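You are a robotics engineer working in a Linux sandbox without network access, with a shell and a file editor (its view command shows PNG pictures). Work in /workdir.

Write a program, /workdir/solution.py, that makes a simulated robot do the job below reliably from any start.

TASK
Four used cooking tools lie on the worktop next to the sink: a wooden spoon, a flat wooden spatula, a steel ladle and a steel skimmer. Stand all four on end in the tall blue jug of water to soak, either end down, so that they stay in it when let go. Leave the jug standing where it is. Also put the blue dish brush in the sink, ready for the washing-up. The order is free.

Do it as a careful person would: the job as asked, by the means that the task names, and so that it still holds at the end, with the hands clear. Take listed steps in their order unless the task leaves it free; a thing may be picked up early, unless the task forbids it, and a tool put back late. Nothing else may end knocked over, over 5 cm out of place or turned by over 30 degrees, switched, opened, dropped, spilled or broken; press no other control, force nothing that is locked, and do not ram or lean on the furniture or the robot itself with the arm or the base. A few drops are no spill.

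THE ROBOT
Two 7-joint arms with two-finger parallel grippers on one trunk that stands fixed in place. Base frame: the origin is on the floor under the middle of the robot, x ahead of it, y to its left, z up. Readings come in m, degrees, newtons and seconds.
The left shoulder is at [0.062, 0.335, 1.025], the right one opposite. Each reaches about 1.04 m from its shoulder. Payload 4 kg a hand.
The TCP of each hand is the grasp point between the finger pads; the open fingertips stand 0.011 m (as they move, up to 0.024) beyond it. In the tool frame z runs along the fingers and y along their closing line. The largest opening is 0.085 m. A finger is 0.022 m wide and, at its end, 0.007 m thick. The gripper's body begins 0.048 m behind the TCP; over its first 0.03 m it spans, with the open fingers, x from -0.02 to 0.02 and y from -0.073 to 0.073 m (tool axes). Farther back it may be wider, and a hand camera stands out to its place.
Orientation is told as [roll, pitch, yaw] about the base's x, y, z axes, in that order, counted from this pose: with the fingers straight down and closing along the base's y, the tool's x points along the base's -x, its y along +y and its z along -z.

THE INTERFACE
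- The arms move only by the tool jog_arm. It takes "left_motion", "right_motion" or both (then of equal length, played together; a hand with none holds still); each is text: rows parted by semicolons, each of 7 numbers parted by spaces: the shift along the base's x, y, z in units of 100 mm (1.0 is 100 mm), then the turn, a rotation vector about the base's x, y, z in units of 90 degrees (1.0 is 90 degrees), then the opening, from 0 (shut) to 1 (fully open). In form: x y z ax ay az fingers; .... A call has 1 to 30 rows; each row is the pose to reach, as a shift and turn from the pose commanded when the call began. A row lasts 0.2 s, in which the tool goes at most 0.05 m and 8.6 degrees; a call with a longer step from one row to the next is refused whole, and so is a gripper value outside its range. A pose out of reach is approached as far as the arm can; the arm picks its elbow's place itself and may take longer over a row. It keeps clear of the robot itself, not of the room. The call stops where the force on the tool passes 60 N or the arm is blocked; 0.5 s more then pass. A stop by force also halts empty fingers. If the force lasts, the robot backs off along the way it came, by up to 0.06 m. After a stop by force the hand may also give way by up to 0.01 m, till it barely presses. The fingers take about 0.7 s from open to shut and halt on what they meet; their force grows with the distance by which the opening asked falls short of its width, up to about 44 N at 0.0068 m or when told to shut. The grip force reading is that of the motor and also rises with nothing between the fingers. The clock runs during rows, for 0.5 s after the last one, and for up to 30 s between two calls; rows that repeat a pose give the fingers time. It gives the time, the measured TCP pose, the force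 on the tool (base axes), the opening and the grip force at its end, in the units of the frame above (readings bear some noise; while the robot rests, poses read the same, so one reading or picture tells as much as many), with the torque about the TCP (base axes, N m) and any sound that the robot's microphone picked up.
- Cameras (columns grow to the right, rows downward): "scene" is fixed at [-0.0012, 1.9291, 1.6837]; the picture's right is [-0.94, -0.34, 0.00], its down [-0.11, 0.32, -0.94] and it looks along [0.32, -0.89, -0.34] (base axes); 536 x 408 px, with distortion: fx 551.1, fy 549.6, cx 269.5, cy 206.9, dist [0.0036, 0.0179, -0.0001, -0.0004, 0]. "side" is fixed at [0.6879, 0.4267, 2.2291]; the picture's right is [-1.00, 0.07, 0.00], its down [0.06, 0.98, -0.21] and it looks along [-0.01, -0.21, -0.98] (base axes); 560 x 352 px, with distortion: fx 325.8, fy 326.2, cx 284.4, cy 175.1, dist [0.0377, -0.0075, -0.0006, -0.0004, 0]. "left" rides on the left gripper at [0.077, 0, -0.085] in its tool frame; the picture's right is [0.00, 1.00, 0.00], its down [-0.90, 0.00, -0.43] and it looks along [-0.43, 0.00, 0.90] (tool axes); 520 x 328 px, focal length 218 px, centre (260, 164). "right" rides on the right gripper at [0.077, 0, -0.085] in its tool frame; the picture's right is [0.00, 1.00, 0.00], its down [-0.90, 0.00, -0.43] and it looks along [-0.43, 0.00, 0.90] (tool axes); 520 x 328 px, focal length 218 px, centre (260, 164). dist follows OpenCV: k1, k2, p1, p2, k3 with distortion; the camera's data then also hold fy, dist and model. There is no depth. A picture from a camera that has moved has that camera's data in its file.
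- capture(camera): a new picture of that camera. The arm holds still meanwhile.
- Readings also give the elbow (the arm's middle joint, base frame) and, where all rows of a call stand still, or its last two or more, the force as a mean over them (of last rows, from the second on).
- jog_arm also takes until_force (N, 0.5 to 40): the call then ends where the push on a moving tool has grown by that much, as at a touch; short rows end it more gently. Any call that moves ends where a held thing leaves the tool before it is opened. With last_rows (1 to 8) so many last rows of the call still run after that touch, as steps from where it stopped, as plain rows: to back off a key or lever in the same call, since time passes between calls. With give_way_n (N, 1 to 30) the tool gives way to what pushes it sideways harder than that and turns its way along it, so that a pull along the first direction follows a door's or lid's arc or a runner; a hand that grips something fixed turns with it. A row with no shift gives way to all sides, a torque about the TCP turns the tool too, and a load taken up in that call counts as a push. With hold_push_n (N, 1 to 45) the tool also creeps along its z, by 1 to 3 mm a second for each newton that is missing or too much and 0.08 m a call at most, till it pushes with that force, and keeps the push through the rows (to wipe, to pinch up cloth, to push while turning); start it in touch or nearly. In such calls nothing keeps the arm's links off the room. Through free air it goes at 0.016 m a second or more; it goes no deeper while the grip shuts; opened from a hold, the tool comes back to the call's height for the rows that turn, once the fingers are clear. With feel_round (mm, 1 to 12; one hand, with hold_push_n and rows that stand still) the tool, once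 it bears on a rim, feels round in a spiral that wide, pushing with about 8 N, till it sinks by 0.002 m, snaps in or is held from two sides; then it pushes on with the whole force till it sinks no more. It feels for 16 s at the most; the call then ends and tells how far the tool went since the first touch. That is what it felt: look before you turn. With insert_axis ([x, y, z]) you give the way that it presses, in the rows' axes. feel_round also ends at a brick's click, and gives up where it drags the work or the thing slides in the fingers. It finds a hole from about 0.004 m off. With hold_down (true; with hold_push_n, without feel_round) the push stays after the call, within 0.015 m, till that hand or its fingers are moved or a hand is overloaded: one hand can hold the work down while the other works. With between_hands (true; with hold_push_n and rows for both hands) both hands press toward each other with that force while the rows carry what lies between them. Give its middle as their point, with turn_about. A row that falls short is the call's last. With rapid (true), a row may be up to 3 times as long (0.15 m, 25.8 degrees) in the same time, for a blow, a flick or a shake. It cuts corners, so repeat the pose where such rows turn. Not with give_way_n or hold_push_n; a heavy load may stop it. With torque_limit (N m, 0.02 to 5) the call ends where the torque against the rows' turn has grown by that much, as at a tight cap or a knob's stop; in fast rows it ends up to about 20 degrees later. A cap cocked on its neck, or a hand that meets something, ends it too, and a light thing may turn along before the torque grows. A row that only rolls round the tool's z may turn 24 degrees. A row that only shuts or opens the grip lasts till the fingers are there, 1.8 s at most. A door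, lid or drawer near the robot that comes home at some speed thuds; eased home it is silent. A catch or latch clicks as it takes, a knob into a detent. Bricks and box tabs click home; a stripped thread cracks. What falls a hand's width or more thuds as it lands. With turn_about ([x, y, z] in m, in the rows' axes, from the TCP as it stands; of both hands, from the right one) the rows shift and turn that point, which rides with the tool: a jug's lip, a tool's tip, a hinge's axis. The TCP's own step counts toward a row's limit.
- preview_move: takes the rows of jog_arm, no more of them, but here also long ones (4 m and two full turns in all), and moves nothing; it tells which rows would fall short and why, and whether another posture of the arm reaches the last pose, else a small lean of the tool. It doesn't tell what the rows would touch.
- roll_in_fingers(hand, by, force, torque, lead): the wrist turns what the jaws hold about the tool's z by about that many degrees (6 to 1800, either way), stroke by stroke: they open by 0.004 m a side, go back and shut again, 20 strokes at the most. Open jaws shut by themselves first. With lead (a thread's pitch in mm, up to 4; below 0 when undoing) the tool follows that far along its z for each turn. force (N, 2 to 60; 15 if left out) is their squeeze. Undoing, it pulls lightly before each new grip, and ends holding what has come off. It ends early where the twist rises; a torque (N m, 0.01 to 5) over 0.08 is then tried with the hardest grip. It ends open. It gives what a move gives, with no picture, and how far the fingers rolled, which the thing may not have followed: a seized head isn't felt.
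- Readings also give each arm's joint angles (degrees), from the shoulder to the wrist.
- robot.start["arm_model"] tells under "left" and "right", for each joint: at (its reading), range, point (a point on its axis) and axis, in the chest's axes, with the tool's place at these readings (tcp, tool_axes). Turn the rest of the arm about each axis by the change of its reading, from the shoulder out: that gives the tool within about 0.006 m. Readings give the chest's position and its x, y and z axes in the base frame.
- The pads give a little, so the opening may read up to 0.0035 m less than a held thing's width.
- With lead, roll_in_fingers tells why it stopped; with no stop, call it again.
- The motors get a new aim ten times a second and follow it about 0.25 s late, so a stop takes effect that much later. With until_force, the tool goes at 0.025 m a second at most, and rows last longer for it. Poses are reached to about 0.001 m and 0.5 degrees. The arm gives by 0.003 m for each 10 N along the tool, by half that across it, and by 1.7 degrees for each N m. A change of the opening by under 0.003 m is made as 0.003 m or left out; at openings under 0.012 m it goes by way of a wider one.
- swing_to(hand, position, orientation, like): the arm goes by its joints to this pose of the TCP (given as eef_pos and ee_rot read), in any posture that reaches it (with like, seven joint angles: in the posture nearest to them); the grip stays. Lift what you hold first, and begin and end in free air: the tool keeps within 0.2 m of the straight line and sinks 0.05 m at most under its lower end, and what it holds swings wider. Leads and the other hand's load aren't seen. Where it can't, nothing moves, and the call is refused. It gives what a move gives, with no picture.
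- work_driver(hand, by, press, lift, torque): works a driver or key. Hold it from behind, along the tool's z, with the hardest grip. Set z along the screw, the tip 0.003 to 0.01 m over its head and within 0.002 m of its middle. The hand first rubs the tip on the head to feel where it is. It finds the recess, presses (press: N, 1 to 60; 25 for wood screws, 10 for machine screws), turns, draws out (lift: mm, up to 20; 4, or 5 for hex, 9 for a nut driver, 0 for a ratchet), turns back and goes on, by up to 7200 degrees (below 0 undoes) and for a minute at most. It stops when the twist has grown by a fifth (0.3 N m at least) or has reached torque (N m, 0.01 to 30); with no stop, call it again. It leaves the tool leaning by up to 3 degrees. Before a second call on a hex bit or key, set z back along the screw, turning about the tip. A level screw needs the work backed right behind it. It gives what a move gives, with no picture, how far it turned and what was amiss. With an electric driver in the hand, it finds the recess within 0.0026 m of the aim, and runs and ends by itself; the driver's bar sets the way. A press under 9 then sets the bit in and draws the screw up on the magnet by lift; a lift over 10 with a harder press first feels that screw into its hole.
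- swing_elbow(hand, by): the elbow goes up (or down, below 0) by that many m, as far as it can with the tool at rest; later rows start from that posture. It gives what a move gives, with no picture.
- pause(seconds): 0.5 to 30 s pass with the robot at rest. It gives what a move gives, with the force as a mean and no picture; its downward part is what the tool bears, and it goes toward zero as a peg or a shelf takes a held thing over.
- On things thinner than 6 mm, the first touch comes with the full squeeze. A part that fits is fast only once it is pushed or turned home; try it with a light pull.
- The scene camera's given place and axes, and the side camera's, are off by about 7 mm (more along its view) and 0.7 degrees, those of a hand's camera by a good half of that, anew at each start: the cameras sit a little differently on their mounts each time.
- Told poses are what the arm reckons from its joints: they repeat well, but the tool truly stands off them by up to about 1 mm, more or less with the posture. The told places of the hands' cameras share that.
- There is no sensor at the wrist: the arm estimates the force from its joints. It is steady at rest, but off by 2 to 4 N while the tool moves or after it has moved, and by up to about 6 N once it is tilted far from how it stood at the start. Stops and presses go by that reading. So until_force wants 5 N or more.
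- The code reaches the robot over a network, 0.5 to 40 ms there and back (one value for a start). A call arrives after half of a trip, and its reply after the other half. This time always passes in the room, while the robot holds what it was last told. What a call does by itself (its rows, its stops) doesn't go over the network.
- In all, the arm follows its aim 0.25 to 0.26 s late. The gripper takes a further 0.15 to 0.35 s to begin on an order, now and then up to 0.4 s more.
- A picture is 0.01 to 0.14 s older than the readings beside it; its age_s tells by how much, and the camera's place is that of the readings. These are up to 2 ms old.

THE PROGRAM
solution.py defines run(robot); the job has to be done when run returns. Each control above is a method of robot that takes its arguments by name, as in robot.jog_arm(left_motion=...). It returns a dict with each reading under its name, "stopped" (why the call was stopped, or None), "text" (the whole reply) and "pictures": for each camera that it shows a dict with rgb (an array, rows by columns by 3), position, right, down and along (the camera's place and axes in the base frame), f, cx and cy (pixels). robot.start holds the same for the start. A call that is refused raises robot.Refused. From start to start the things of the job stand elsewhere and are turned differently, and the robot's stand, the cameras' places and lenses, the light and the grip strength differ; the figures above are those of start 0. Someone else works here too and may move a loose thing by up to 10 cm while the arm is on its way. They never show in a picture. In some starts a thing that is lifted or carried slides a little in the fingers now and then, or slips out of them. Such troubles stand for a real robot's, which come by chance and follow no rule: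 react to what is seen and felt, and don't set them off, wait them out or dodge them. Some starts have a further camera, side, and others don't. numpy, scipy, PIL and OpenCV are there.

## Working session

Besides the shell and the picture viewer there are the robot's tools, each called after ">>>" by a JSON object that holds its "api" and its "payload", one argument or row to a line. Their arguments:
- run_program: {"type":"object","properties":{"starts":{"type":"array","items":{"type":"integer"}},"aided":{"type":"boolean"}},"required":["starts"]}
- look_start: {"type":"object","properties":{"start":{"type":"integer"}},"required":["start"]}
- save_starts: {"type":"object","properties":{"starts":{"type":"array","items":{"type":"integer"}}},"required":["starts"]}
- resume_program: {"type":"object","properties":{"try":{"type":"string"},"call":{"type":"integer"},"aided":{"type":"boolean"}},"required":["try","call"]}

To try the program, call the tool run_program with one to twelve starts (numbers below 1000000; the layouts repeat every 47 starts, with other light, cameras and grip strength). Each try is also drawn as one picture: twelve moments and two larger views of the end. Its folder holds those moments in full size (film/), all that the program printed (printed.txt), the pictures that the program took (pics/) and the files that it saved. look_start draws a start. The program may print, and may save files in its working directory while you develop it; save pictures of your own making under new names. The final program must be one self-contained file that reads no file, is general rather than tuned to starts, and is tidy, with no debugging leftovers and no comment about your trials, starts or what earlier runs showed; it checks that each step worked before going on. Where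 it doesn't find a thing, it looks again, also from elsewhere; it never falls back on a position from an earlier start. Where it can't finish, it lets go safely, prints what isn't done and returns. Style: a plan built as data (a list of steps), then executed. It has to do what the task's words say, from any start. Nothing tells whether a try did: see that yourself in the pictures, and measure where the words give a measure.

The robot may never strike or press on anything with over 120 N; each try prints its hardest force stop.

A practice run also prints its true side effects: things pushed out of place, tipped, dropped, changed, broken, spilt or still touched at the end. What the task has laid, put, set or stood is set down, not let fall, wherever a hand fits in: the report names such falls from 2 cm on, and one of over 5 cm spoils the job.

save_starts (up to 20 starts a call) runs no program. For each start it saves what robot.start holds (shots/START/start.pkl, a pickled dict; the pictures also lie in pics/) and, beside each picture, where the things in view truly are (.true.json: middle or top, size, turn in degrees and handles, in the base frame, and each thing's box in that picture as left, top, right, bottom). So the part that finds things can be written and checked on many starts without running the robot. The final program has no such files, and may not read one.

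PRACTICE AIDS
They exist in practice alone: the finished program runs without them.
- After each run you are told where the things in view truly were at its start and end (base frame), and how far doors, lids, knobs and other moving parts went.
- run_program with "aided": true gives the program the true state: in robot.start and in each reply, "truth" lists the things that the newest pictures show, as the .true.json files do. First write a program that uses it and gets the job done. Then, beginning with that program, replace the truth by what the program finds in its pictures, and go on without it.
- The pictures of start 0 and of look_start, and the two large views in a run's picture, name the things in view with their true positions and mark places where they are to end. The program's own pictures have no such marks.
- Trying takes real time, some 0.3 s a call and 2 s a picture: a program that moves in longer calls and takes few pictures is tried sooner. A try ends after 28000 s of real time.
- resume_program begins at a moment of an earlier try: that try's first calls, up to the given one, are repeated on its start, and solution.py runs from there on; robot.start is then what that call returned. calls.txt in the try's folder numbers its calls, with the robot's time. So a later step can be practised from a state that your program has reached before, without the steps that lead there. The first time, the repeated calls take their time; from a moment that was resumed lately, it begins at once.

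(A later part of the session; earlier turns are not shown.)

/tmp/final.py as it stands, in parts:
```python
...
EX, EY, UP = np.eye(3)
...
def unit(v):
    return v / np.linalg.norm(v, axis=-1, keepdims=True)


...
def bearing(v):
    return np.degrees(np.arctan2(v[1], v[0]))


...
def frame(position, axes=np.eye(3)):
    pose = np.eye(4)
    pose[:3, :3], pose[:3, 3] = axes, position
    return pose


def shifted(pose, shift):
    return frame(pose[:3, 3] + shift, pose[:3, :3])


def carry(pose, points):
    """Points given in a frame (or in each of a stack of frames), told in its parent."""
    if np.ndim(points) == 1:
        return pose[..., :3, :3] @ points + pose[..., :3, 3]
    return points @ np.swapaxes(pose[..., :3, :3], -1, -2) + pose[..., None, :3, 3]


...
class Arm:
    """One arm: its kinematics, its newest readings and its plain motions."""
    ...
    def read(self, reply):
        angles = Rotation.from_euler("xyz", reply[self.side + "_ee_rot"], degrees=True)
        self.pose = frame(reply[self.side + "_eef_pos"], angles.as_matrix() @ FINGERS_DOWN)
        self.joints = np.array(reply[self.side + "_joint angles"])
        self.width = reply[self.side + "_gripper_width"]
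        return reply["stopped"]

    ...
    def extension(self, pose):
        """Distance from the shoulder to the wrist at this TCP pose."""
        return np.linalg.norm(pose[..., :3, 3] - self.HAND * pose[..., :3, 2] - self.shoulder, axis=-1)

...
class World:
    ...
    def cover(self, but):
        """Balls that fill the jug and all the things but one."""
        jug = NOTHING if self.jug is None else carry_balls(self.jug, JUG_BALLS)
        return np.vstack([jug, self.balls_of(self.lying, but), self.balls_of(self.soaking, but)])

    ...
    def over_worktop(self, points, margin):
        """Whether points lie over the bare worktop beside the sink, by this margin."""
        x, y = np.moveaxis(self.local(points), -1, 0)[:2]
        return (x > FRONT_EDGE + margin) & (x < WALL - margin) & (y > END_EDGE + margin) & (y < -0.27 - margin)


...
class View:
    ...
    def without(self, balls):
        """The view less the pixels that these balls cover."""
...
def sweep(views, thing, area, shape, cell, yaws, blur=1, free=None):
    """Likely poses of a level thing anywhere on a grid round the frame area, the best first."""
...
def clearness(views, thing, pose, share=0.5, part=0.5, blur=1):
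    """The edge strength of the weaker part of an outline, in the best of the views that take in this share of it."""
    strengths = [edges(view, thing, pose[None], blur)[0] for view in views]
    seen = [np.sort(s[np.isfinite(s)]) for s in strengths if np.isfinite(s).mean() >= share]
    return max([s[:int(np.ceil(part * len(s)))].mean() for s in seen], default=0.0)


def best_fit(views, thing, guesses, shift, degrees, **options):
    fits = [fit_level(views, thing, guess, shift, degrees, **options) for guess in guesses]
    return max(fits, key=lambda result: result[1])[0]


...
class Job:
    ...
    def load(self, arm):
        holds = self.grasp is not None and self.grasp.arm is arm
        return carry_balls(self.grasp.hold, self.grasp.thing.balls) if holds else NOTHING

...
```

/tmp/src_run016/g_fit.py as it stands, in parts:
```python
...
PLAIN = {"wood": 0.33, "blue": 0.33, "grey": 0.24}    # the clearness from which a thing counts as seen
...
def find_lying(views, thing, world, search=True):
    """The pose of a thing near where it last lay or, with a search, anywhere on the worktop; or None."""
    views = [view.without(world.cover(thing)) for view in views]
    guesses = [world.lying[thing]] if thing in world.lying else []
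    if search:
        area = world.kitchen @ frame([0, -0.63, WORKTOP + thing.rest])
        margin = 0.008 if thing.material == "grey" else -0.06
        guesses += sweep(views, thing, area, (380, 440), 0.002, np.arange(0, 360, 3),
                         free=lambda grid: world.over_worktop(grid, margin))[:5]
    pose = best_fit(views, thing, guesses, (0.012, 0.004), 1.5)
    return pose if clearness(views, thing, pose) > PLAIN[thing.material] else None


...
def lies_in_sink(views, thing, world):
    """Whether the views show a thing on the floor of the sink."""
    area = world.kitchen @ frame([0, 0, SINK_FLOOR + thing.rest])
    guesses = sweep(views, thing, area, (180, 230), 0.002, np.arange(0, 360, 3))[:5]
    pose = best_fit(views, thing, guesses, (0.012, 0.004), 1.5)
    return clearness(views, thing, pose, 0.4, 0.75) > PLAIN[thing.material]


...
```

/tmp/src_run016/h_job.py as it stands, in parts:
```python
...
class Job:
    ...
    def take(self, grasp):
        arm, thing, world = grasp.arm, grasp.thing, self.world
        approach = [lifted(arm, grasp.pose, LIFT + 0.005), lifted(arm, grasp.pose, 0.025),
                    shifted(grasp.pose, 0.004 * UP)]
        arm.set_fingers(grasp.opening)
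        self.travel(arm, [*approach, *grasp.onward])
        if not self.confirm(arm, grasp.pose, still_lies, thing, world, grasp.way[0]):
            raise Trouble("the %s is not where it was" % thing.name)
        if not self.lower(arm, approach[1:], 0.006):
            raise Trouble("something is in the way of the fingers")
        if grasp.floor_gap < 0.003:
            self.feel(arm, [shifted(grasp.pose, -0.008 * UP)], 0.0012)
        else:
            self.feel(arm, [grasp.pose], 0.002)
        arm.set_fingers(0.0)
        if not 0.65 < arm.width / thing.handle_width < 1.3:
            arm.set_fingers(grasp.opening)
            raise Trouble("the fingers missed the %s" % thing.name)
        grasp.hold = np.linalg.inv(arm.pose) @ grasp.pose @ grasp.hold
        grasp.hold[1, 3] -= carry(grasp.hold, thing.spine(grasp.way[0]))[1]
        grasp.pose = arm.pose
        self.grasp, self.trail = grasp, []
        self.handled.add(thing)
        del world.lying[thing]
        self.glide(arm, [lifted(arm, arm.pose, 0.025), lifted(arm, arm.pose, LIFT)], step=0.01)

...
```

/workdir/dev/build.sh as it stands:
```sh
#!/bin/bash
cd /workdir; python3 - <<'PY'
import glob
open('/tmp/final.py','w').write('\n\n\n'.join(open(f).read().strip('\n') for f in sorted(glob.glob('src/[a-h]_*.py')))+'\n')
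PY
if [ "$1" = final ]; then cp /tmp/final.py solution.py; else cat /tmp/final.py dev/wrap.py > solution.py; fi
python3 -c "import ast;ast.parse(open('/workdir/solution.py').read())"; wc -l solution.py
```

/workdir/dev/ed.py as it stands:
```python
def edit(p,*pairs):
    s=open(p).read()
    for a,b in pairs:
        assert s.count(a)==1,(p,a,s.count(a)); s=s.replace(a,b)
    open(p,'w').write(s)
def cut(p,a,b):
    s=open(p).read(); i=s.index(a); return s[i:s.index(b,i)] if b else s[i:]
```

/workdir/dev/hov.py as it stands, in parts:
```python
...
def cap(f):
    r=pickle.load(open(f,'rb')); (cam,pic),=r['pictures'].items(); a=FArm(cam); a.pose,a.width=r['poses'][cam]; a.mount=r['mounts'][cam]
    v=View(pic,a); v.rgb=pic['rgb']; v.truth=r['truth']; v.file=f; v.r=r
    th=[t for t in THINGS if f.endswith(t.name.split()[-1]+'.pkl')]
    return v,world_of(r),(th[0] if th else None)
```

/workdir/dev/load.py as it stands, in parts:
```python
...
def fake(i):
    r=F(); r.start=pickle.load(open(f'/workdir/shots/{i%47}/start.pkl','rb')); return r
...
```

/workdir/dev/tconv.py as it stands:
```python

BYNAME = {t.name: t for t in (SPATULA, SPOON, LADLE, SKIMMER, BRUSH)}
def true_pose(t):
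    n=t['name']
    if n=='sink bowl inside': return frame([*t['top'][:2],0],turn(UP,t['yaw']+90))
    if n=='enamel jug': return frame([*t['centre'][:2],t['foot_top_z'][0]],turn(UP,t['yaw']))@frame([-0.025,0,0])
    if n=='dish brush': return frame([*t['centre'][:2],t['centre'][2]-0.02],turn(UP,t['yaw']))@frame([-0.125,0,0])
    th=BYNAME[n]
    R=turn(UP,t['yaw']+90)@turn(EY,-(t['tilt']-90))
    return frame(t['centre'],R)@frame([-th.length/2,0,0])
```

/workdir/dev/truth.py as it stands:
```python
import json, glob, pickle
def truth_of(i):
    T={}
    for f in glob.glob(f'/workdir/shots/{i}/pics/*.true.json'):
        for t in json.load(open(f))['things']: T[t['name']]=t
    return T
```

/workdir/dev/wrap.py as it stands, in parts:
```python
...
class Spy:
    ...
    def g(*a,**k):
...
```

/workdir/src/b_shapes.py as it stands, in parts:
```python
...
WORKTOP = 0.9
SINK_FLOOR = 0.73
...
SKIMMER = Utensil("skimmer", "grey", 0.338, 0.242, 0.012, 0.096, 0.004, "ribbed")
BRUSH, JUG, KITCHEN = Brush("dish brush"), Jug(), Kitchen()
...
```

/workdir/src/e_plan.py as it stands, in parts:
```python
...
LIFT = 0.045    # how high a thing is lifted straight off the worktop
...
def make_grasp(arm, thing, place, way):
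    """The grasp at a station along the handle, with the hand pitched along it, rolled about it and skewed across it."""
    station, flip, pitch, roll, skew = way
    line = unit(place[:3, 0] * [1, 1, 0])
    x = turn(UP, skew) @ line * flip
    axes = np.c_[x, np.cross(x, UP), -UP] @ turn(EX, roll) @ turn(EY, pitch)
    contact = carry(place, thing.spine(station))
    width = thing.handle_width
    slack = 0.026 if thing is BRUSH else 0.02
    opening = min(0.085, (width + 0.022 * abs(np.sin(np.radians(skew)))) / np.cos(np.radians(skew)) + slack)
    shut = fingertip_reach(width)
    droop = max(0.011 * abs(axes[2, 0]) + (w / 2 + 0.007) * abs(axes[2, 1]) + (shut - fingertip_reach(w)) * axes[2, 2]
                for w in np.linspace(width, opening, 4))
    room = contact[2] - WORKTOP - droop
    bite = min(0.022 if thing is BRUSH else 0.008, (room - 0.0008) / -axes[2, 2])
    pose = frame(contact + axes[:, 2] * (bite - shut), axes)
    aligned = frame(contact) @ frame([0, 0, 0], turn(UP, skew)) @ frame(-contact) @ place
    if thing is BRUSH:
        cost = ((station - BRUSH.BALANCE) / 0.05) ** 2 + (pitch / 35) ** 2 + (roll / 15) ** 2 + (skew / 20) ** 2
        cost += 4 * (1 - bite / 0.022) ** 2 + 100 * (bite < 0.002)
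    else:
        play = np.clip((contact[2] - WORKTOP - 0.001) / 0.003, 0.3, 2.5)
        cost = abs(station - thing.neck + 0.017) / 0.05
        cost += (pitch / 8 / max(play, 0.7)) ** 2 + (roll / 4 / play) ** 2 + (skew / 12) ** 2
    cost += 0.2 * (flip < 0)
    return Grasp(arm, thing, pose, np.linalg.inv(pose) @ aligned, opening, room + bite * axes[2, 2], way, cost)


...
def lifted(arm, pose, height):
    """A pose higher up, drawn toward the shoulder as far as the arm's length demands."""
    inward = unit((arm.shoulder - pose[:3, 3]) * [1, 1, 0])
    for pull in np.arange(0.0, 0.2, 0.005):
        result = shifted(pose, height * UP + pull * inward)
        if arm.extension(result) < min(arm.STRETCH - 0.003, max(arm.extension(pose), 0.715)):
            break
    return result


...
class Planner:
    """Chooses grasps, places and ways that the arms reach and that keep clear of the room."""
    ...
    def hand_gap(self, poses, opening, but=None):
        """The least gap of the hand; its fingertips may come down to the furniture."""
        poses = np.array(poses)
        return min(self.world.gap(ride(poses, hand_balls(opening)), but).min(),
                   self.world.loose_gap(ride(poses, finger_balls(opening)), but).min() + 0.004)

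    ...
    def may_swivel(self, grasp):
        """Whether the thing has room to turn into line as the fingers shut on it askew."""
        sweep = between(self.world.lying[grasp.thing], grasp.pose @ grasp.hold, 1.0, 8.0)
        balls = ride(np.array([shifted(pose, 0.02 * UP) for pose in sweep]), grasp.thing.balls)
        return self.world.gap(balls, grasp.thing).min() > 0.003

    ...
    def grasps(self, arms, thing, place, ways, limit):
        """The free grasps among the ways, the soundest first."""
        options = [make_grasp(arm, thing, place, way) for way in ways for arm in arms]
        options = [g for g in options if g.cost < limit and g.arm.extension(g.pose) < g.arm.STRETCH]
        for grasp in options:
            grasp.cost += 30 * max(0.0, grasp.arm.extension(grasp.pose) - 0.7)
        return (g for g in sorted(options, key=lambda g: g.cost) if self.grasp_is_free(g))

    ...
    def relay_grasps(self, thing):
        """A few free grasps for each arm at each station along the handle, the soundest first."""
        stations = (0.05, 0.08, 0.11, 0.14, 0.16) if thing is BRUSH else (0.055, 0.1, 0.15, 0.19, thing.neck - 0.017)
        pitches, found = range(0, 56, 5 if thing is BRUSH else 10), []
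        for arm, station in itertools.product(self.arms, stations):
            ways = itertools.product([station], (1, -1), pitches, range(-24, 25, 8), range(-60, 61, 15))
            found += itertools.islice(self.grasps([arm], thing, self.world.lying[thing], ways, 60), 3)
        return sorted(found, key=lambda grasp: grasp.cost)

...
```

```bash
cd /workdir; cat dev/hov.py dev/load.py; sed -n 9,30p runs/016_start26/log.txt | cut -c1-170; python3 - <<'E'
import pickle,glob,numpy as np
from PIL import Image
fs=sorted(glob.glob('runs/023_start73/cap_*'))[8:11]+[f for f in sorted(glob.glob('runs/023_start73/cap_*')) if '_028_' in f]+[f for f in sorted(glob.glob('runs/023_start0/cap_*')) if f.split('/')[-1][4:7] in('036','037')]
ims=[np.array(list(pickle.load(open(f,'rb'))['pictures'].values())[0]['rgb']) for f in fs]; print(fs)
Image.fromarray(np.vstack([np.hstack(ims[i:i+2]) for i in (0,2,4)])).save('/tmp/m.png')
E
```

```text
exec(open('/workdir/dev/load.py').read())
def world_of(r):
    w=World(); W=r['world']; w.kitchen,w.jug,w.clutter=W['kitchen'],W['jug'],W['clutter']
    w.lying={BYNAME[n]:p for n,p in W['lying'].items()}; w.soaking={BYNAME[n]:p for n,p in W['soaking'].items()}; return w
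def cap(f):
    r=pickle.load(open(f,'rb')); (cam,pic),=r['pictures'].items(); a=FArm(cam); a.pose,a.width=r['poses'][cam]; a.mount=r['mounts'][cam]
    v=View(pic,a); v.rgb=pic['rgb']; v.truth=r['truth']; v.file=f; v.r=r
    th=[t for t in THINGS if f.endswith(t.name.split()[-1]+'.pkl')]
    return v,world_of(r),(th[0] if th else None)
import sys,time,glob,pickle; sys.path.insert(0,'/workdir/dev')
from truth import *
for f in sorted(glob.glob('/workdir/src/[a-h]_*.py'))+['/workdir/dev/tconv.py']: exec(compile(open(f).read(),f,'exec'))
np.set_printoptions(precision=3,suppress=True,linewidth=200)
class F: pass
def fake(i):
    r=F(); r.start=pickle.load(open(f'/workdir/shots/{i%47}/start.pkl','rb')); return r
class FArm:
    def __init__(s,side): s.side=side; s.mount=np.eye(4); s.width=0.085
def load_views(pattern,arms=None):
    arms=arms or {s:FArm(s) for s in ('left','right')}; out=[]
    for f in sorted(glob.glob(pattern)):
        r=pickle.load(open(f,'rb')); (cam,pic),=r['pictures'].items()
        arm=arms.get(cam)
        if arm: arm.pose,arm.width=r['poses'][cam]
        v=View(pic,arm); v.rgb=pic['rgb']; v.truth=r.get('truth'); v.tag=r['tag']; v.file=f; v.cam=cam
        if arm: v.tcp,v.width=r['poses'][cam]
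        out.append(v)
    return out
def grid(ims,cols,out='/tmp/m.png',sc=1):
    h=max(i.shape[0] for i in ims); w=max(i.shape[1] for i in ims); L=[]
    for i in ims:
        if i.ndim==2: i=np.dstack([i]*3)
        c=np.zeros((h,w,3),np.uint8); c[:i.shape[0],:i.shape[1]]=np.nan_to_num(i).clip(0,255); L.append(c)
    while len(L)%cols: L.append(np.zeros_like(L[0]))
    m=np.vstack([np.hstack(L[r:r+cols]) for r in range(0,len(L),cols)])[...,::-1]
    cv2.imwrite(out,cv2.resize(m,None,fx=sc,fy=sc,interpolation=cv2.INTER_AREA if sc<1 else cv2.INTER_CUBIC))
STARTS=(0,1,3,4,5,7,9,11,13,17,22,24)
def calibrated(pattern):
    vs=load_views(pattern); T=vs[0].truth; K=true_pose(T['sink bowl inside'])
    spots=carry(K,np.array([[x,y,WORKTOP] for x in np.arange(-0.25,0.3,0.05) for y in np.arange(-0.95,-0.3,0.05)]))
    for a in {v.arm for v in vs if v.arm}:
        own=[v for v in vs if v.arm is a and v.tag.split('_')[0] in ('far','near','look','hover')][:9]; calibrate(a,[(a,b,speck_pairs(a,b,spots)) for a,b in itertools.combinations(own,2)])
    return vs,T,K
def perr(P,Q,pt=np.zeros(3)):
    d=np.linalg.inv(Q)@P; return np.r_[(carry(d,pt)-pt)[:2]*1000,bearing(d[:3,0])]
def draw(v,thing,P,im=None,col=(255,0,0),sc=1):
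    if im is None: im=cv2.resize(v.rgb,None,fx=sc,fy=sc,interpolation=cv2.INTER_CUBIC)
    for u,w in v.pixels(carry(P,thing.outline(carry(np.linalg.inv(P),v.pose[:3,3])).reshape(-1,3))):
        cv2.circle(im,(int(round((u+.5)*sc-.5)),int(round((w+.5)*sc-.5))),0 if sc<2 else 1,col,-1)
    return im
  19    38 p8     lying skimmer search [ 0. -1.  0.] yaw-1 tilt90 c0.41 1.9s
  19    38 p8     move brush left [ 0.11  1.   55.   16.   30.  ] relay to [-0.061 -0.525  0.9  ] 3.0s
  22    58 p9     lying brush search [-6. -1.  0.] yaw-1 tilt0 c0.58 0.5s
  22    58 p9     move brush left [ 0.08  1.   55.    8.   30.  ] relay to [-0.062 -0.526  0.9  ] 3.1s
  25    65 p10    still True [-6. -1.  0.] yaw-1 tilt0
  29    74 p10    taken w 0.0248 42.7
  29    74 p10    route 3 [ 13.  69. -12.  28. -24.  36.  55.] [ 33.  45.  14.  81. -97.  22. 110.] True 0.0s
  34    84 p10    felt [ 1.  1. 35.] [-0.6, 2.6, 4.7]
  37    88 p10  advance brush False
  37    88 p10    move brush left [ 0.14  1.   40.    0.    0.  ]  0.8s
  40    95 p11     (truth: dish brush [0.946, -0.085, 0.92] -> [0.776, -0.127, 0.92] -55.0 0 )
  40    95 p11    lying brush search [2. 1. 0.] yaw0 tilt0 c0.57 0.6s
  40    95 p11    move brush left [ 0.14  1.   40.    0.    0.  ]  0.8s
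  43   100 p12    still True [2. 1. 0.] yaw0 tilt0
  47   107 p12    taken w 0.0184 42.8
  47   107 p12    route 3 [ 26.  59.   0.  35. -24.  52.  38.] [  2.  38.   0.  79.  37.  34. -58.] True 0.0s
  53   127 p12    felt [ 1.  0. 32.] [-0.4, 1.0, 1.7]
  59   139 p13    in sink True
  59   139 p13  advance brush True
  62   146 p14    jug [ 2.  -1.7  2. ] c0.67
  62   146 p14    move spatula right [0.22 1.   0.   0.   0.  ]  0.2s
  65   154 p15    lying spatula search [1. 1. 2.] yaw-0 tilt89 c0.71 0.7s
['runs/023_start73/cap_009_look_brush.pkl', 'runs/023_start73/cap_010_hover_brush.pkl', 'runs/023_start73/cap_011_look_brush.pkl', 'runs/023_start73/cap_028_sink_brush.pkl', 'runs/023_start0/cap_036_near_skimmer.pkl', 'runs/023_start0/cap_037_near_skimmer.pkl']
```

View /tmp/m.png

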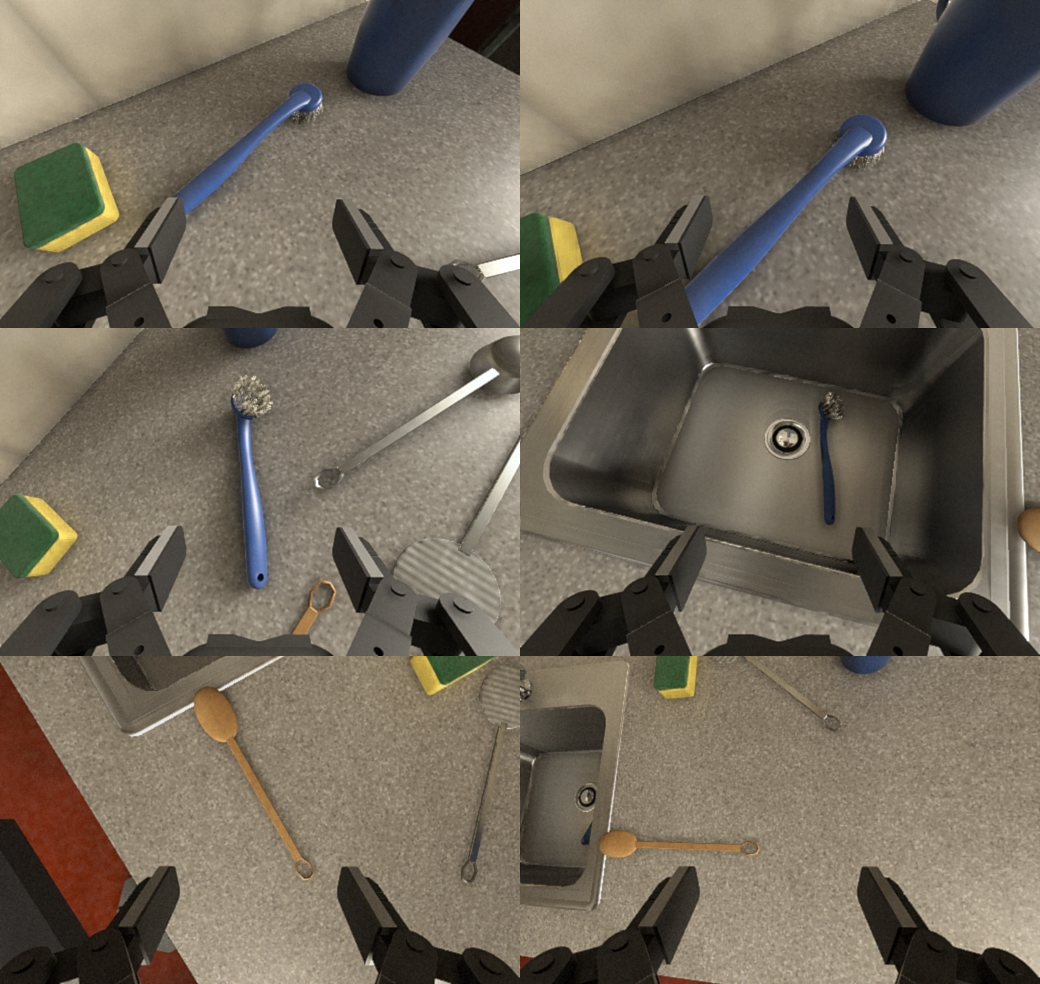

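```bash
cd /workdir; grep -H "move brush.*relay" runs/01[0-6]*/log.txt runs/023*/log.txt | cut -c1-150; cat > /tmp/t.py <<'E'
exec(open('/workdir/dev/hov.py').read())
f=glob.glob('runs/023_start0/cap_058*')[0]; v,w,th=cap(f); r=fake(0)
arms=[Arm(r,'left'),Arm(r,'right')]; P=Planner(w,arms)
for a in arms: a.joints=v.r['joints'][a.side]; a.pose=v.r['poses'][a.side][0]
p=w.lying[SKIMMER]; print(p[:3,3],bearing(p[:3,0]),[t.name for t in w.lying],w.jug[:3,3])
print([(g.arm.side,g.way,round(g.cost,1)) for g in P.relay_grasps(SKIMMER)])
for arm in arms:
  for st in (0.04,0.055,0.1):
    ways=itertools.product([st],(1,-1),range(0,61,5),range(-24,25,8),range(-60,61,15))
    gs=[make_grasp(arm,SKIMMER,p,way) for way in ways]; gs=[g for g in gs if arm.extension(g.pose)<arm.STRETCH-0.005]; gs.sort(key=lambda g:g.cost)
    print(arm.side,st,[(g.way[1:],round(g.cost),round(P.hand_gap([g.pose],g.opening,SKIMMER),3),P.may_swivel(g)) for g in gs[:5]])
for f in sorted(glob.glob('runs/023_start73/cap_*sink*'))[:6]:
    v,w,th=cap(f); area = w.kitchen @ frame([0, 0, SINK_FLOOR]); views=[v]
    guesses = sweep(views, BRUSH, area, (180, 230), 0.002, np.arange(0, 360, 3))[:5]
    pose = best_fit(views, BRUSH, guesses, (0.012, 0.004), 1.5); print(f[-20:],clearness(views, BRUSH, pose, 0.4, 0.75),clearness(views, BRUSH, pose, 0.4, 1.0),clearness(views, BRUSH, pose, 0.4, 1.0,2))
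E
python3 /tmp/t.py
```

```text
runs/015_start22/log.txt:  20    38 p8     move brush right [ 0.14  1.   45.   24.   30.  ] relay to [-0.07  -0.493  0.9  ] 3.0s
runs/015_start22/log.txt:  22    55 p9     move brush right [ 0.14  1.   40.   24.   30.  ] relay to [-0.071 -0.494  0.9  ] 3.8s
runs/016_start26/log.txt:  19    38 p8     move brush left [ 0.11  1.   55.   16.   30.  ] relay to [-0.061 -0.525  0.9  ] 3.0s
runs/016_start26/log.txt:  22    58 p9     move brush left [ 0.08  1.   55.    8.   30.  ] relay to [-0.062 -0.526  0.9  ] 3.1s
runs/016_start27/log.txt:  18    37 p8     move brush left [  0.08   1.    45.    -8.   -15.  ] relay to [-0.054 -0.408  0.9  ] 2.8s
runs/016_start27/log.txt:  21    58 p9     move brush left [  0.08   1.    50.    -8.   -15.  ] relay to [-0.053 -0.407  0.9  ] 2.6s
runs/023_start53/log.txt:  21    61 p9     move brush right [ 0.14  1.   45.    0.    0.  ] relay to [-0.056 -0.54   0.9  ] 11.4s
runs/023_start69/log.txt:  19    39 p8     move brush right [ 0.16  1.   45.   24.   30.  ] relay to [-0.035 -0.428  0.9  ] 9.8s
runs/023_start69/log.txt:  21    67 p9     move brush right [ 0.16  1.   45.   24.   30.  ] relay to [-0.037 -0.429  0.9  ] 9.5s
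runs/023_start73/log.txt:  20    38 p8     move brush left [ 0.11  1.   55.    0.   45.  ] relay to [-0.053 -0.518  0.9  ] 19.9s
runs/023_start73/log.txt:  23    75 p9     move brush left [ 0.11  1.   55.    0.   45.  ] relay to [-0.052 -0.518  0.9  ] 55.2s
[ 0.868 -0.054  0.902] 46.81557464746435 ['skimmer'] [ 1.011 -0.098  0.9  ]
[]
left 0.04 [((1, 40, 0, -60), 80, np.float64(0.04), np.False_), ((1, 45, 0, -45), 82, np.float64(0.032), np.False_), ((1, 45, 0, -60), 93, np.float64(0.037), np.False_), ((1, 50, 0, -45), 97, np.float64(0.029), np.False_), ((1, 40, -8, -45), 105, np.float64(0.031), np.False_)]
left 0.055 [((1, 40, 0, -60), 79, np.float64(0.04), np.False_), ((1, 45, 0, -45), 82, np.float64(0.032), np.False_), ((1, 45, 0, -60), 93, np.float64(0.037), np.False_), ((1, 50, 0, -45), 97, np.float64(0.029), np.False_), ((1, 40, -8, -45), 104, np.float64(0.031), np.False_)]
left 0.1 [((1, 45, 0, -45), 81, np.float64(0.032), np.False_), ((1, 45, 0, -60), 92, np.float64(0.037), np.False_), ((1, 50, 0, -45), 96, np.float64(0.029), np.False_), ((1, 50, 0, -60), 107, np.float64(0.034), np.False_), ((1, 55, 0, -45), 113, np.float64(0.026), np.False_)]
right 0.04 [((1, 35, 0, -15), 44, np.float64(0.034), np.False_), ((1, 35, 0, -30), 49, np.float64(0.035), np.False_), ((1, 40, 0, 0), 55, np.float64(0.031), np.True_), ((1, 40, 0, -15), 56, np.float64(0.032), np.False_), ((1, 35, 0, -45), 57, np.float64(0.037), np.False_)]
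right 0.055 [((1, 40, 0, -15), 56, np.float64(0.032), np.False_), ((1, 40, 0, -30), 61, np.float64(0.032), np.False_), ((1, 45, 0, 0), 68, np.float64(0.029), np.True_), ((1, 40, 0, -45), 68, np.float64(0.034), np.False_), ((1, 45, 0, -15), 70, np.float64(0.029), np.False_)]
right 0.1 [((1, 45, 0, -15), 69, np.float64(0.029), np.False_), ((1, 45, 0, -30), 73, np.float64(0.03), np.False_), ((1, 50, 0, 0), 82, np.float64(0.026), np.True_), ((1, 50, 0, -15), 84, np.float64(0.027), np.False_), ((1, 50, 0, -30), 88, np.float64(0.027), np.False_)]
p_028_sink_brush.pkl 0.26252806 0.37692997 0.44881645
p_029_sink_brush.pkl 0.28918946 0.40096837 0.4703382
p_030_sink_brush.pkl 0.2670366 0.37717378 0.46305415
p_043_sink_brush.pkl 0.26583073 0.38020733 0.44916326
p_044_sink_brush.pkl 0.30958238 0.41513246 0.47412002
p_045_sink_brush.pkl 0.27376607 0.37795675 0.4608631
```

```bash
cd /workdir; cat src/f_view.py
```

```text
# ---------------------------------------------------------------- pictures

def ramp(values, low, high):
    return np.clip((values - low) / (high - low), 0, 1)


class View:
    """A picture from a hand. Its layers are brightness, warmth (both logarithmic) and the likeness to a material."""

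    def __init__(self, picture, arm):
        self.arm = arm
        axes = np.transpose([picture["right"], picture["down"], picture["along"]])
        self.told = frame(picture["position"], Rotation.from_matrix(axes).as_matrix())
        self.focus = picture["f"]
        self.centre = np.array([picture["cx"], picture["cy"]]) - 0.5
        rgb = picture["rgb"].astype(np.float32)
        self.light = np.log(rgb.mean(-1) + 10)
        red, green, blue = np.moveaxis(np.log(rgb + 10), -1, 0)
        self.hidden = self.finger_shadow(arm.width)
        warmth, redness = red - blue, red - green
        grey = ~self.hidden & (np.abs(redness - 0.05) < 0.2) & (np.abs(warmth - 0.1) < 0.4) & (self.light > 4.2)
        self.warmth, self.redness = (tint - (np.median(tint[grey]) if grey.any() else 0) for tint in (warmth, redness))
        self.cache = {}

    @property
    def pose(self):
        return self.told @ self.arm.mount

    def finger_shadow(self, width):
        """The pixels that the hand's own fingers cover."""
        mask = np.zeros(self.light.shape, np.uint8)
        tip, half = fingertip_reach(width), width / 2
        sections = [(0.012, half - 0.002, half + 0.010, tip + 0.003), (0.013, half - 0.002, half + 0.015, tip - 0.036),
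                    (0.019, half - 0.008, half + 0.025, tip - 0.048), (0.02, half / 2, 0.05 + half / 2, -0.058),
                    (0.02, half / 2, 0.05 + half / 2, -0.066), (0.042, -0.01, 0.06, -0.07)]
        for side, pair in itertools.product((1, -1), zip(sections, sections[1:])):
            corners = np.array([[x, side * y, z] for depth, *ys, z in pair for x in (depth, -depth) for y in ys])
            local = (corners - CAMERA_PLACE) @ CAMERA_AXES
            pixels = local[:, :2] / local[:, 2:] * self.focus + self.centre
            cv2.fillConvexPoly(mask, cv2.convexHull(pixels.astype(np.int32)), 1)
        return mask > 0

    def without(self, balls):
        """The view less the pixels that these balls cover."""
        mask = self.hidden.astype(np.uint8)
        for ball, pixel in zip(balls, self.pixels(balls[:, :3])):
            radius = round((ball[3] + 0.002) / self.pixel_size(ball[:3])) + 1
            cv2.circle(mask, tuple(np.rint(pixel).astype(int).tolist()), radius, 1, -1)
        rest = copy.copy(self)
        rest.hidden, rest.cache = mask > 0, {}
        return rest

    def likeness(self, material):
        warmth, redness = (cv2.GaussianBlur(tint, (0, 0), 0.6) for tint in (self.warmth, self.redness))
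        if material == "wood":
            return ramp(warmth, 0.1, 0.3) * ramp(redness - 0.5 * warmth, 0.12, 0.04)
        if material == "blue":
            return ramp(-warmth, 0.15, 0.4)
        if material == "green":
            return ramp(-redness, 0.1, 0.25) * ramp(warmth - redness, 0.0, 0.1)
        return ramp(np.abs(warmth), 0.4, 0.2)

    def layers(self, material, blur):
        if (material, blur) not in self.cache:
            stack = cv2.GaussianBlur(np.dstack([self.light, self.warmth, self.likeness(material)]), (0, 0), 0.5 * blur)
            stack[self.hidden] = np.nan
            self.cache[material, blur] = stack
        return self.cache[material, blur]

    def pixels(self, points):
        local = (points - self.pose[:3, 3]) @ self.pose[:3, :3]
        slopes = local[..., :2] / np.maximum(local[..., 2:], 1e-3)
        return np.clip(slopes * self.focus + self.centre, -99, 9999)

    def rays(self, pixels):
        return np.c_[(pixels - self.centre) / self.focus, np.ones(len(pixels))] @ self.pose[:3, :3].T

    def on_level(self, pixels, height):
        rays = self.rays(pixels)
        return self.pose[:3, 3] + rays * (height - self.pose[2, 3]) / np.minimum(rays[:, 2:], -1e-3)

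    def pixel_size(self, point):
        return max((point - self.pose[:3, 3]) @ self.pose[:3, 2], 0.05) / self.focus

    def sample(self, points, material, blur=1):
        return look_up(self.layers(material, blur), self.pixels(points))


def look_up(layers, pixels):
    """The layers at these pixels; nan outside the picture."""
    places = pixels.astype(np.float32).reshape(len(pixels), -1, 2)
    return cv2.remap(layers, places, None, cv2.INTER_LINEAR, borderValue=(np.nan,) * 3).reshape(*pixels.shape[:-1], 3)


def level_grid(shape, cell):
    """Points of a level grid round the origin; its rows run along x."""
    x, y = np.meshgrid(*((np.arange(n) - (n - 1) / 2) * cell for n in shape), indexing="ij")
    return np.stack([x, y, 0 * x], -1)


def speck_pairs(a, b, spots):
    """Pixels of two views that show the same specks of the worktop, near these spots."""
    cell, reach, pairs = 0.0012, 16, []
    for spot in spots:
        small = a.sample(spot + level_grid((40, 40), cell), "grey")
        large = b.sample(spot + level_grid((40 + 2 * reach, 40 + 2 * reach), cell), "grey")
        if np.isnan(small).any() or np.isnan(large).any() or small[..., 2].min() < 0.5:
            continue
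        specks = [np.clip(p[..., 0] - cv2.GaussianBlur(p[..., 0], (0, 0), 4), -0.06, 0.06) for p in (large, small)]
        match = cv2.matchTemplate(*specks, cv2.TM_CCOEFF_NORMED)
        i, j = np.unravel_index(match.argmax(), match.shape)
        if match[i, j] > 0.4 and 0 < i < 2 * reach and 0 < j < 2 * reach:
            peaks = [k + (p[2] - p[0]) / (4 * p[1] - 2 * p[0] - 2 * p[2] + 1e-9)
                     for k, p in ((i, match[i - 1:i + 2, j]), (j, match[i, j - 1:j + 2]))]
            pairs.append([a.pixels(spot), b.pixels(spot + np.append(np.subtract(peaks, reach) * cell, 0))])
    return np.reshape(pairs, (-1, 2, 2))


def calibrate(arm, matches):
    """Find how the hand's camera sits on its mount, so that its views agree about the worktop."""
    def misfit(error):
        arm.mount = frame(error[:3] * 0.004, Rotation.from_rotvec(error[3:] * 0.007).as_matrix())
        gaps = [(a.on_level(pairs[:, 0], WORKTOP) - b.on_level(pairs[:, 1], WORKTOP)).ravel() / 0.0005
                for a, b, pairs in matches]
        return np.concatenate([error, *gaps])

    misfit(optimize.least_squares(misfit, np.zeros(6), bounds=(-3, 3), loss="cauchy").x)
```

```bash
cd /workdir; python3 - <<'E'
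exec(open('dev/ed.py').read())
edit('src/e_plan.py',
('''    """A pose higher up, drawn toward the shoulder as far as the arm's length demands."""
    inward = unit((arm.shoulder - pose[:3, 3]) * [1, 1, 0])
    for pull in np.arange(0.0, 0.2, 0.005):
        result = shifted(pose, height * UP + pull * inward)
''','''    """A pose higher up: first along the pads, and drawn toward the shoulder as far as the arm's length demands."""
    inward, closing = unit((arm.shoulder - pose[:3, 3]) * [1, 1, 0]), pose[:3, 1]
    slant = -closing[2] * closing * [1, 1, 0] / max(1 - closing[2] ** 2, 0.4)
    for pull in np.arange(0.0, 0.2, 0.005):
        result = shifted(pose, height * UP + min(height, 0.025) * slant + pull * inward)
'''),
("(pitch / 35) ** 2 + (roll / 15) ** 2 + (skew / 20) ** 2","(pitch / 35) ** 2 + (roll / 20) ** 2 + (skew / 15) ** 2"),
("+ 100 * (bite < 0.002)","+ 200 * (bite < 0.002)"),
("""        stations = (0.05, 0.08, 0.11, 0.14, 0.16) if thing is BRUSH else (0.055, 0.1, 0.15, 0.19, thing.neck - 0.017)
        pitches, found = range(0, 56, 5 if thing is BRUSH else 10), []
        for arm, station in itertools.product(self.arms, stations):
            ways = itertools.product([station], (1, -1), pitches, range(-24, 25, 8), range(-60, 61, 15))
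            found += itertools.islice(self.grasps([arm], thing, self.world.lying[thing], ways, 60), 3)
""","""        if thing is BRUSH:
            stations, rolls = (0.05, 0.08, 0.11, 0.14, BRUSH.BALANCE), range(-48, 49, 8)
        else:
            stations, rolls = (0.055, 0.1, 0.15, 0.19, thing.neck - 0.017), range(-24, 25, 8)
        found = []
        for arm, station in itertools.product(self.arms, stations):
            ways = itertools.product([station], (1, -1), range(0, 56, 5), rolls, range(-60, 61, 15))
            found += itertools.islice(self.grasps([arm], thing, self.world.lying[thing], ways, 120), 3)
"""),
)
edit('src/h_job.py',("""        approach = [lifted(arm, grasp.pose, LIFT + 0.005), lifted(arm, grasp.pose, 0.025),
                    shifted(grasp.pose, 0.004 * UP)]
""","""        approach = [lifted(arm, grasp.pose, height) for height in (LIFT + 0.005, 0.025, 0.004)]
"""))
E
dev/build.sh; (python3 dev/plantest.py $(seq 0 14) > /tmp/p1.txt &  python3 dev/plantest.py $(seq 15 29) > /tmp/p2.txt; wait); cat /tmp/p1.txt /tmp/p2.txt | cut -d'|' -f1; grep -c FAIL /tmp/p1.txt /tmp/p2.txt; head -1 /tmp/p1.txt
```

```text
1891 solution.py
0 r=0.98 23s brush: l(0.160 1 p0 r24 s0 fg1 c1.5) 
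1 r=0.91 7s brush: l(0.160 -1 p40 r-8 s0 fg3 c1.7) 
2 r=0.91 6s brush: l(0.160 1 p30 r24 s0 fg1 c2.9) 
3 r=0.87 6s brush: l(0.170 -1 p40 r-8 s0 fg4 c2.1) 
4 r=0.96 6s brush: l(0.170 -1 p20 r24 s0 fg1 c2.8) 
5 r=0.82 10s brush: l(0.160 1 p0 r0 s0 fg7 c0.0) 
6 r=0.82 7s brush: l(0.145 1 p50 r-16 s-15 fg1 c4.7) 
7 r=0.81 5s brush: l(0.145 1 p20 r0 s0 fg2 c0.5) 
8 r=0.87 8s brush: l(0.145 1 p30 r8 s0 fg1 c1.0) 
9 r=0.73 7s brush: r(0.160 1 p0 r0 s0 fg7 c0.0) 
10 r=0.91 7s brush: l(0.160 1 p10 r24 s0 fg1 c2.2) 
11 r=0.77 8s brush: r(0.160 1 p0 r0 s0 fg7 c0.0) 
12 r=0.89 8s brush: l(0.160 -1 p20 r8 s0 fg2 c0.7) 
13 r=0.80 6s brush: l(0.145 1 p20 r16 s0 fg1 c1.2) 
14 r=0.93 7s brush: l(0.170 -1 p20 r24 s0 fg1 c2.3) 
15 r=0.88 6s brush: l(0.170 -1 p20 r-16 s0 fg1 c1.2) 
16 r=0.89 8s brush: l(0.160 -1 p50 r16 s15 fg1 c4.5) 
17 r=0.86 5s brush: l(0.170 -1 p40 r0 s0 fg6 c1.6) 
18 r=0.87 6s brush: l(0.145 1 p50 r-24 s0 fg1 c4.9) 
19 r=0.88 8s brush: l(0.160 1 p40 r16 s15 fg1 c3.6) 
20 r=0.87 8s brush: l(0.160 1 p0 r16 s0 fg3 c0.9) 
21 r=0.94 7s brush: l(0.145 1 p40 r8 s0 fg1 c1.7) 
22 r=0.87 17s brush: r(0.160 1 p5 r40 s0 fg1 c5.4)> l(0.160 1 p30 r8 s0 fg2 c0.9) 
23 r=0.91 8s brush: l(0.170 -1 p40 r0 s0 fg6 c1.8) 
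24 r=0.80 6s brush: l(0.170 -1 p40 r16 s0 fg1 c2.2) 
25 r=0.81 7s brush: l(0.170 -1 p40 r-16 s0 fg1 c2.3) 
26 r=0.90 27s brush: r(0.140 -1 p5 r-40 s0 fg1 c6.8)> l(0.160 1 p30 r8 s0 fg2 c0.9) 
27 r=0.90 13s brush: l(0.110 1 p55 r0 s0 fg1 c4.2)> l(0.160 1 p40 r0 s0 fg5 c1.3) 
28 r=0.89 8s brush: l(0.145 1 p40 r-8 s0 fg1 c1.6) 
29 r=0.83 6s brush: l(0.170 -1 p20 r8 s0 fg4 c0.7) 
/tmp/p1.txt:1
/tmp/p2.txt:0
0 r=0.98 23s brush: l(0.160 1 p0 r24 s0 fg1 c1.5) | spatula: FAIL | ladle: r(0.225 1 p0 r0 s0 fg5 c0.0) st[-0.11 -0.83  1.16] a35 rt4 dq113 [a100 l17 r0.0] | skimmer: r(0.225 1 p0 r0 s0 fg1 c0.0) st[-0.12 -0.69  1.16] a-34 rt1 dq57 [a80 l12 r2.8] | spoon: l(0.213 1 p0 r0 s0 fg1 c0.0)> r(0.213 1 p0 r0 s0 fg1 c0.0) st[-0.12 -0.65  1.15] a-34 rt1 dq37 [a-100 l17 r8.3]
```

```bash
cd /workdir; cat > /tmp/t.py <<'E'
exec(open('/workdir/dev/hov.py').read())
def sinkc(v,w):
    area = w.kitchen @ frame([0, 0, SINK_FLOOR]); views=[v]
    guesses = sweep(views, BRUSH, area, (180, 230), 0.002, np.arange(0, 360, 3))[:5]
    pose = best_fit(views, BRUSH, guesses, (0.012, 0.004), 1.5); return round(float(clearness(views, BRUSH, pose, 0.4, 0.75)),2),round(float(clearness(views, BRUSH, pose, 0.4, 1.0,2)),2)
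pos=[];neg=[]
for d in sorted(glob.glob('runs/016_*')+glob.glob('runs/023_*')):
    fs=sorted(glob.glob(d+'/cap_*sink*')); v,w,_=cap(fs[0]); pos.append(sinkc(v,w))
    for f in (d+'/cap_002_far.pkl',d+'/cap_005_near.pkl'):
        v2,_,_=cap(f); neg.append(sinkc(v2,w))
print(pos); print(sorted(neg)[-12:])
for f in sorted(glob.glob('runs/023_start73/cap_0[12]*look*')+glob.glob('runs/023_start73/cap_01[2-5]*')+glob.glob('runs/023_start73/cap_009*')):
    v,w,_=cap(f); views=[v.without(w.cover(BRUSH))]
    area = w.kitchen @ frame([0, -0.63, WORKTOP])
    g=sweep(views, BRUSH, area, (380, 440), 0.002, np.arange(0, 360, 3), free=lambda grid: w.over_worktop(grid, -0.06))[:5]
    pose = best_fit(views, BRUSH, g, (0.012, 0.004), 1.5); print(f[-22:],carry(pose,0.125*EX),round(bearing(pose[:3,0])),[round(float(clearness(views,BRUSH,pose,0.5,p,b)),2) for p,b in((.5,1),(.5,2),(.75,2))])
E
python3 /tmp/t.py
```

```text
[(0.7, 0.8), (0.69, 0.8), (0.62, 0.75), (0.68, 0.78), (0.7, 0.78), (0.51, 0.72), (0.63, 0.77), (0.58, 0.75), (0.66, 0.78), (0.56, 0.73), (0.64, 0.76), (0.68, 0.78), (0.67, 0.77), (0.59, 0.75), (0.62, 0.76), (0.65, 0.77), (0.65, 0.77), (0.26, 0.45), (0.61, 0.75), (0.6, 0.75)]
[(0.0, 0.0), (0.0, 0.0), (0.0, 0.0), (0.0, 0.0), (0.0, 0.0), (0.0, 0.0), (0.0, 0.0), (0.0, 0.0), (0.0, 0.0), (0.0, 0.0), (0.29, 0.4), (0.29, 0.42)]
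cap_009_look_brush.pkl [ 0.946 -0.089  0.9  ] -80 [0.62, 0.69, 0.72]
cap_011_look_brush.pkl [ 0.807 -0.12   0.9  ] -50 [0.22, 0.37, 0.49]
cap_012_near_brush.pkl [ 0.804 -0.113  0.9  ] 138 [0.19, 0.23, 0.41]
cap_013_near_brush.pkl [ 0.807 -0.121  0.9  ] -50 [0.34, 0.46, 0.56]
cap_014_near_brush.pkl [ 0.797 -0.118  0.9  ] -58 [0.48, 0.48, 0.6]
cap_015_near_brush.pkl [ 0.807 -0.124  0.9  ] -50 [0.39, 0.45, 0.57]
cap_016_look_brush.pkl [ 0.804 -0.123  0.9  ] -50 [0.19, 0.34, 0.48]
cap_018_look_brush.pkl [ 0.804 -0.122  0.9  ] -50 [0.22, 0.36, 0.49]
cap_027_look_brush.pkl [ 0.803 -0.123  0.9  ] -50 [0.19, 0.34, 0.48]
```

```bash
cd /workdir; python3 - <<'E'
exec(open('dev/ed.py').read())
edit('src/g_fit.py',
("""    return pose if clearness(views, thing, pose) > PLAIN[thing.material] else None
""","""    part, blur = (0.75, 2) if thing is BRUSH else (0.5, 1)    # the brush may have rolled onto its back
    return pose if clearness(views, thing, pose, 0.5, part, blur) > PLAIN[thing.material] else None
"""),
("return clearness(views, thing, pose, 0.4, 0.75) > PLAIN[thing.material]","return clearness(views, thing, pose, 0.4, 1.0, 2) > PLAIN[thing.material]"))
E
dev/build.sh; echo 'PLAN[2:6]=[]' >> solution.py
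```

```text
1892 solution.py
```

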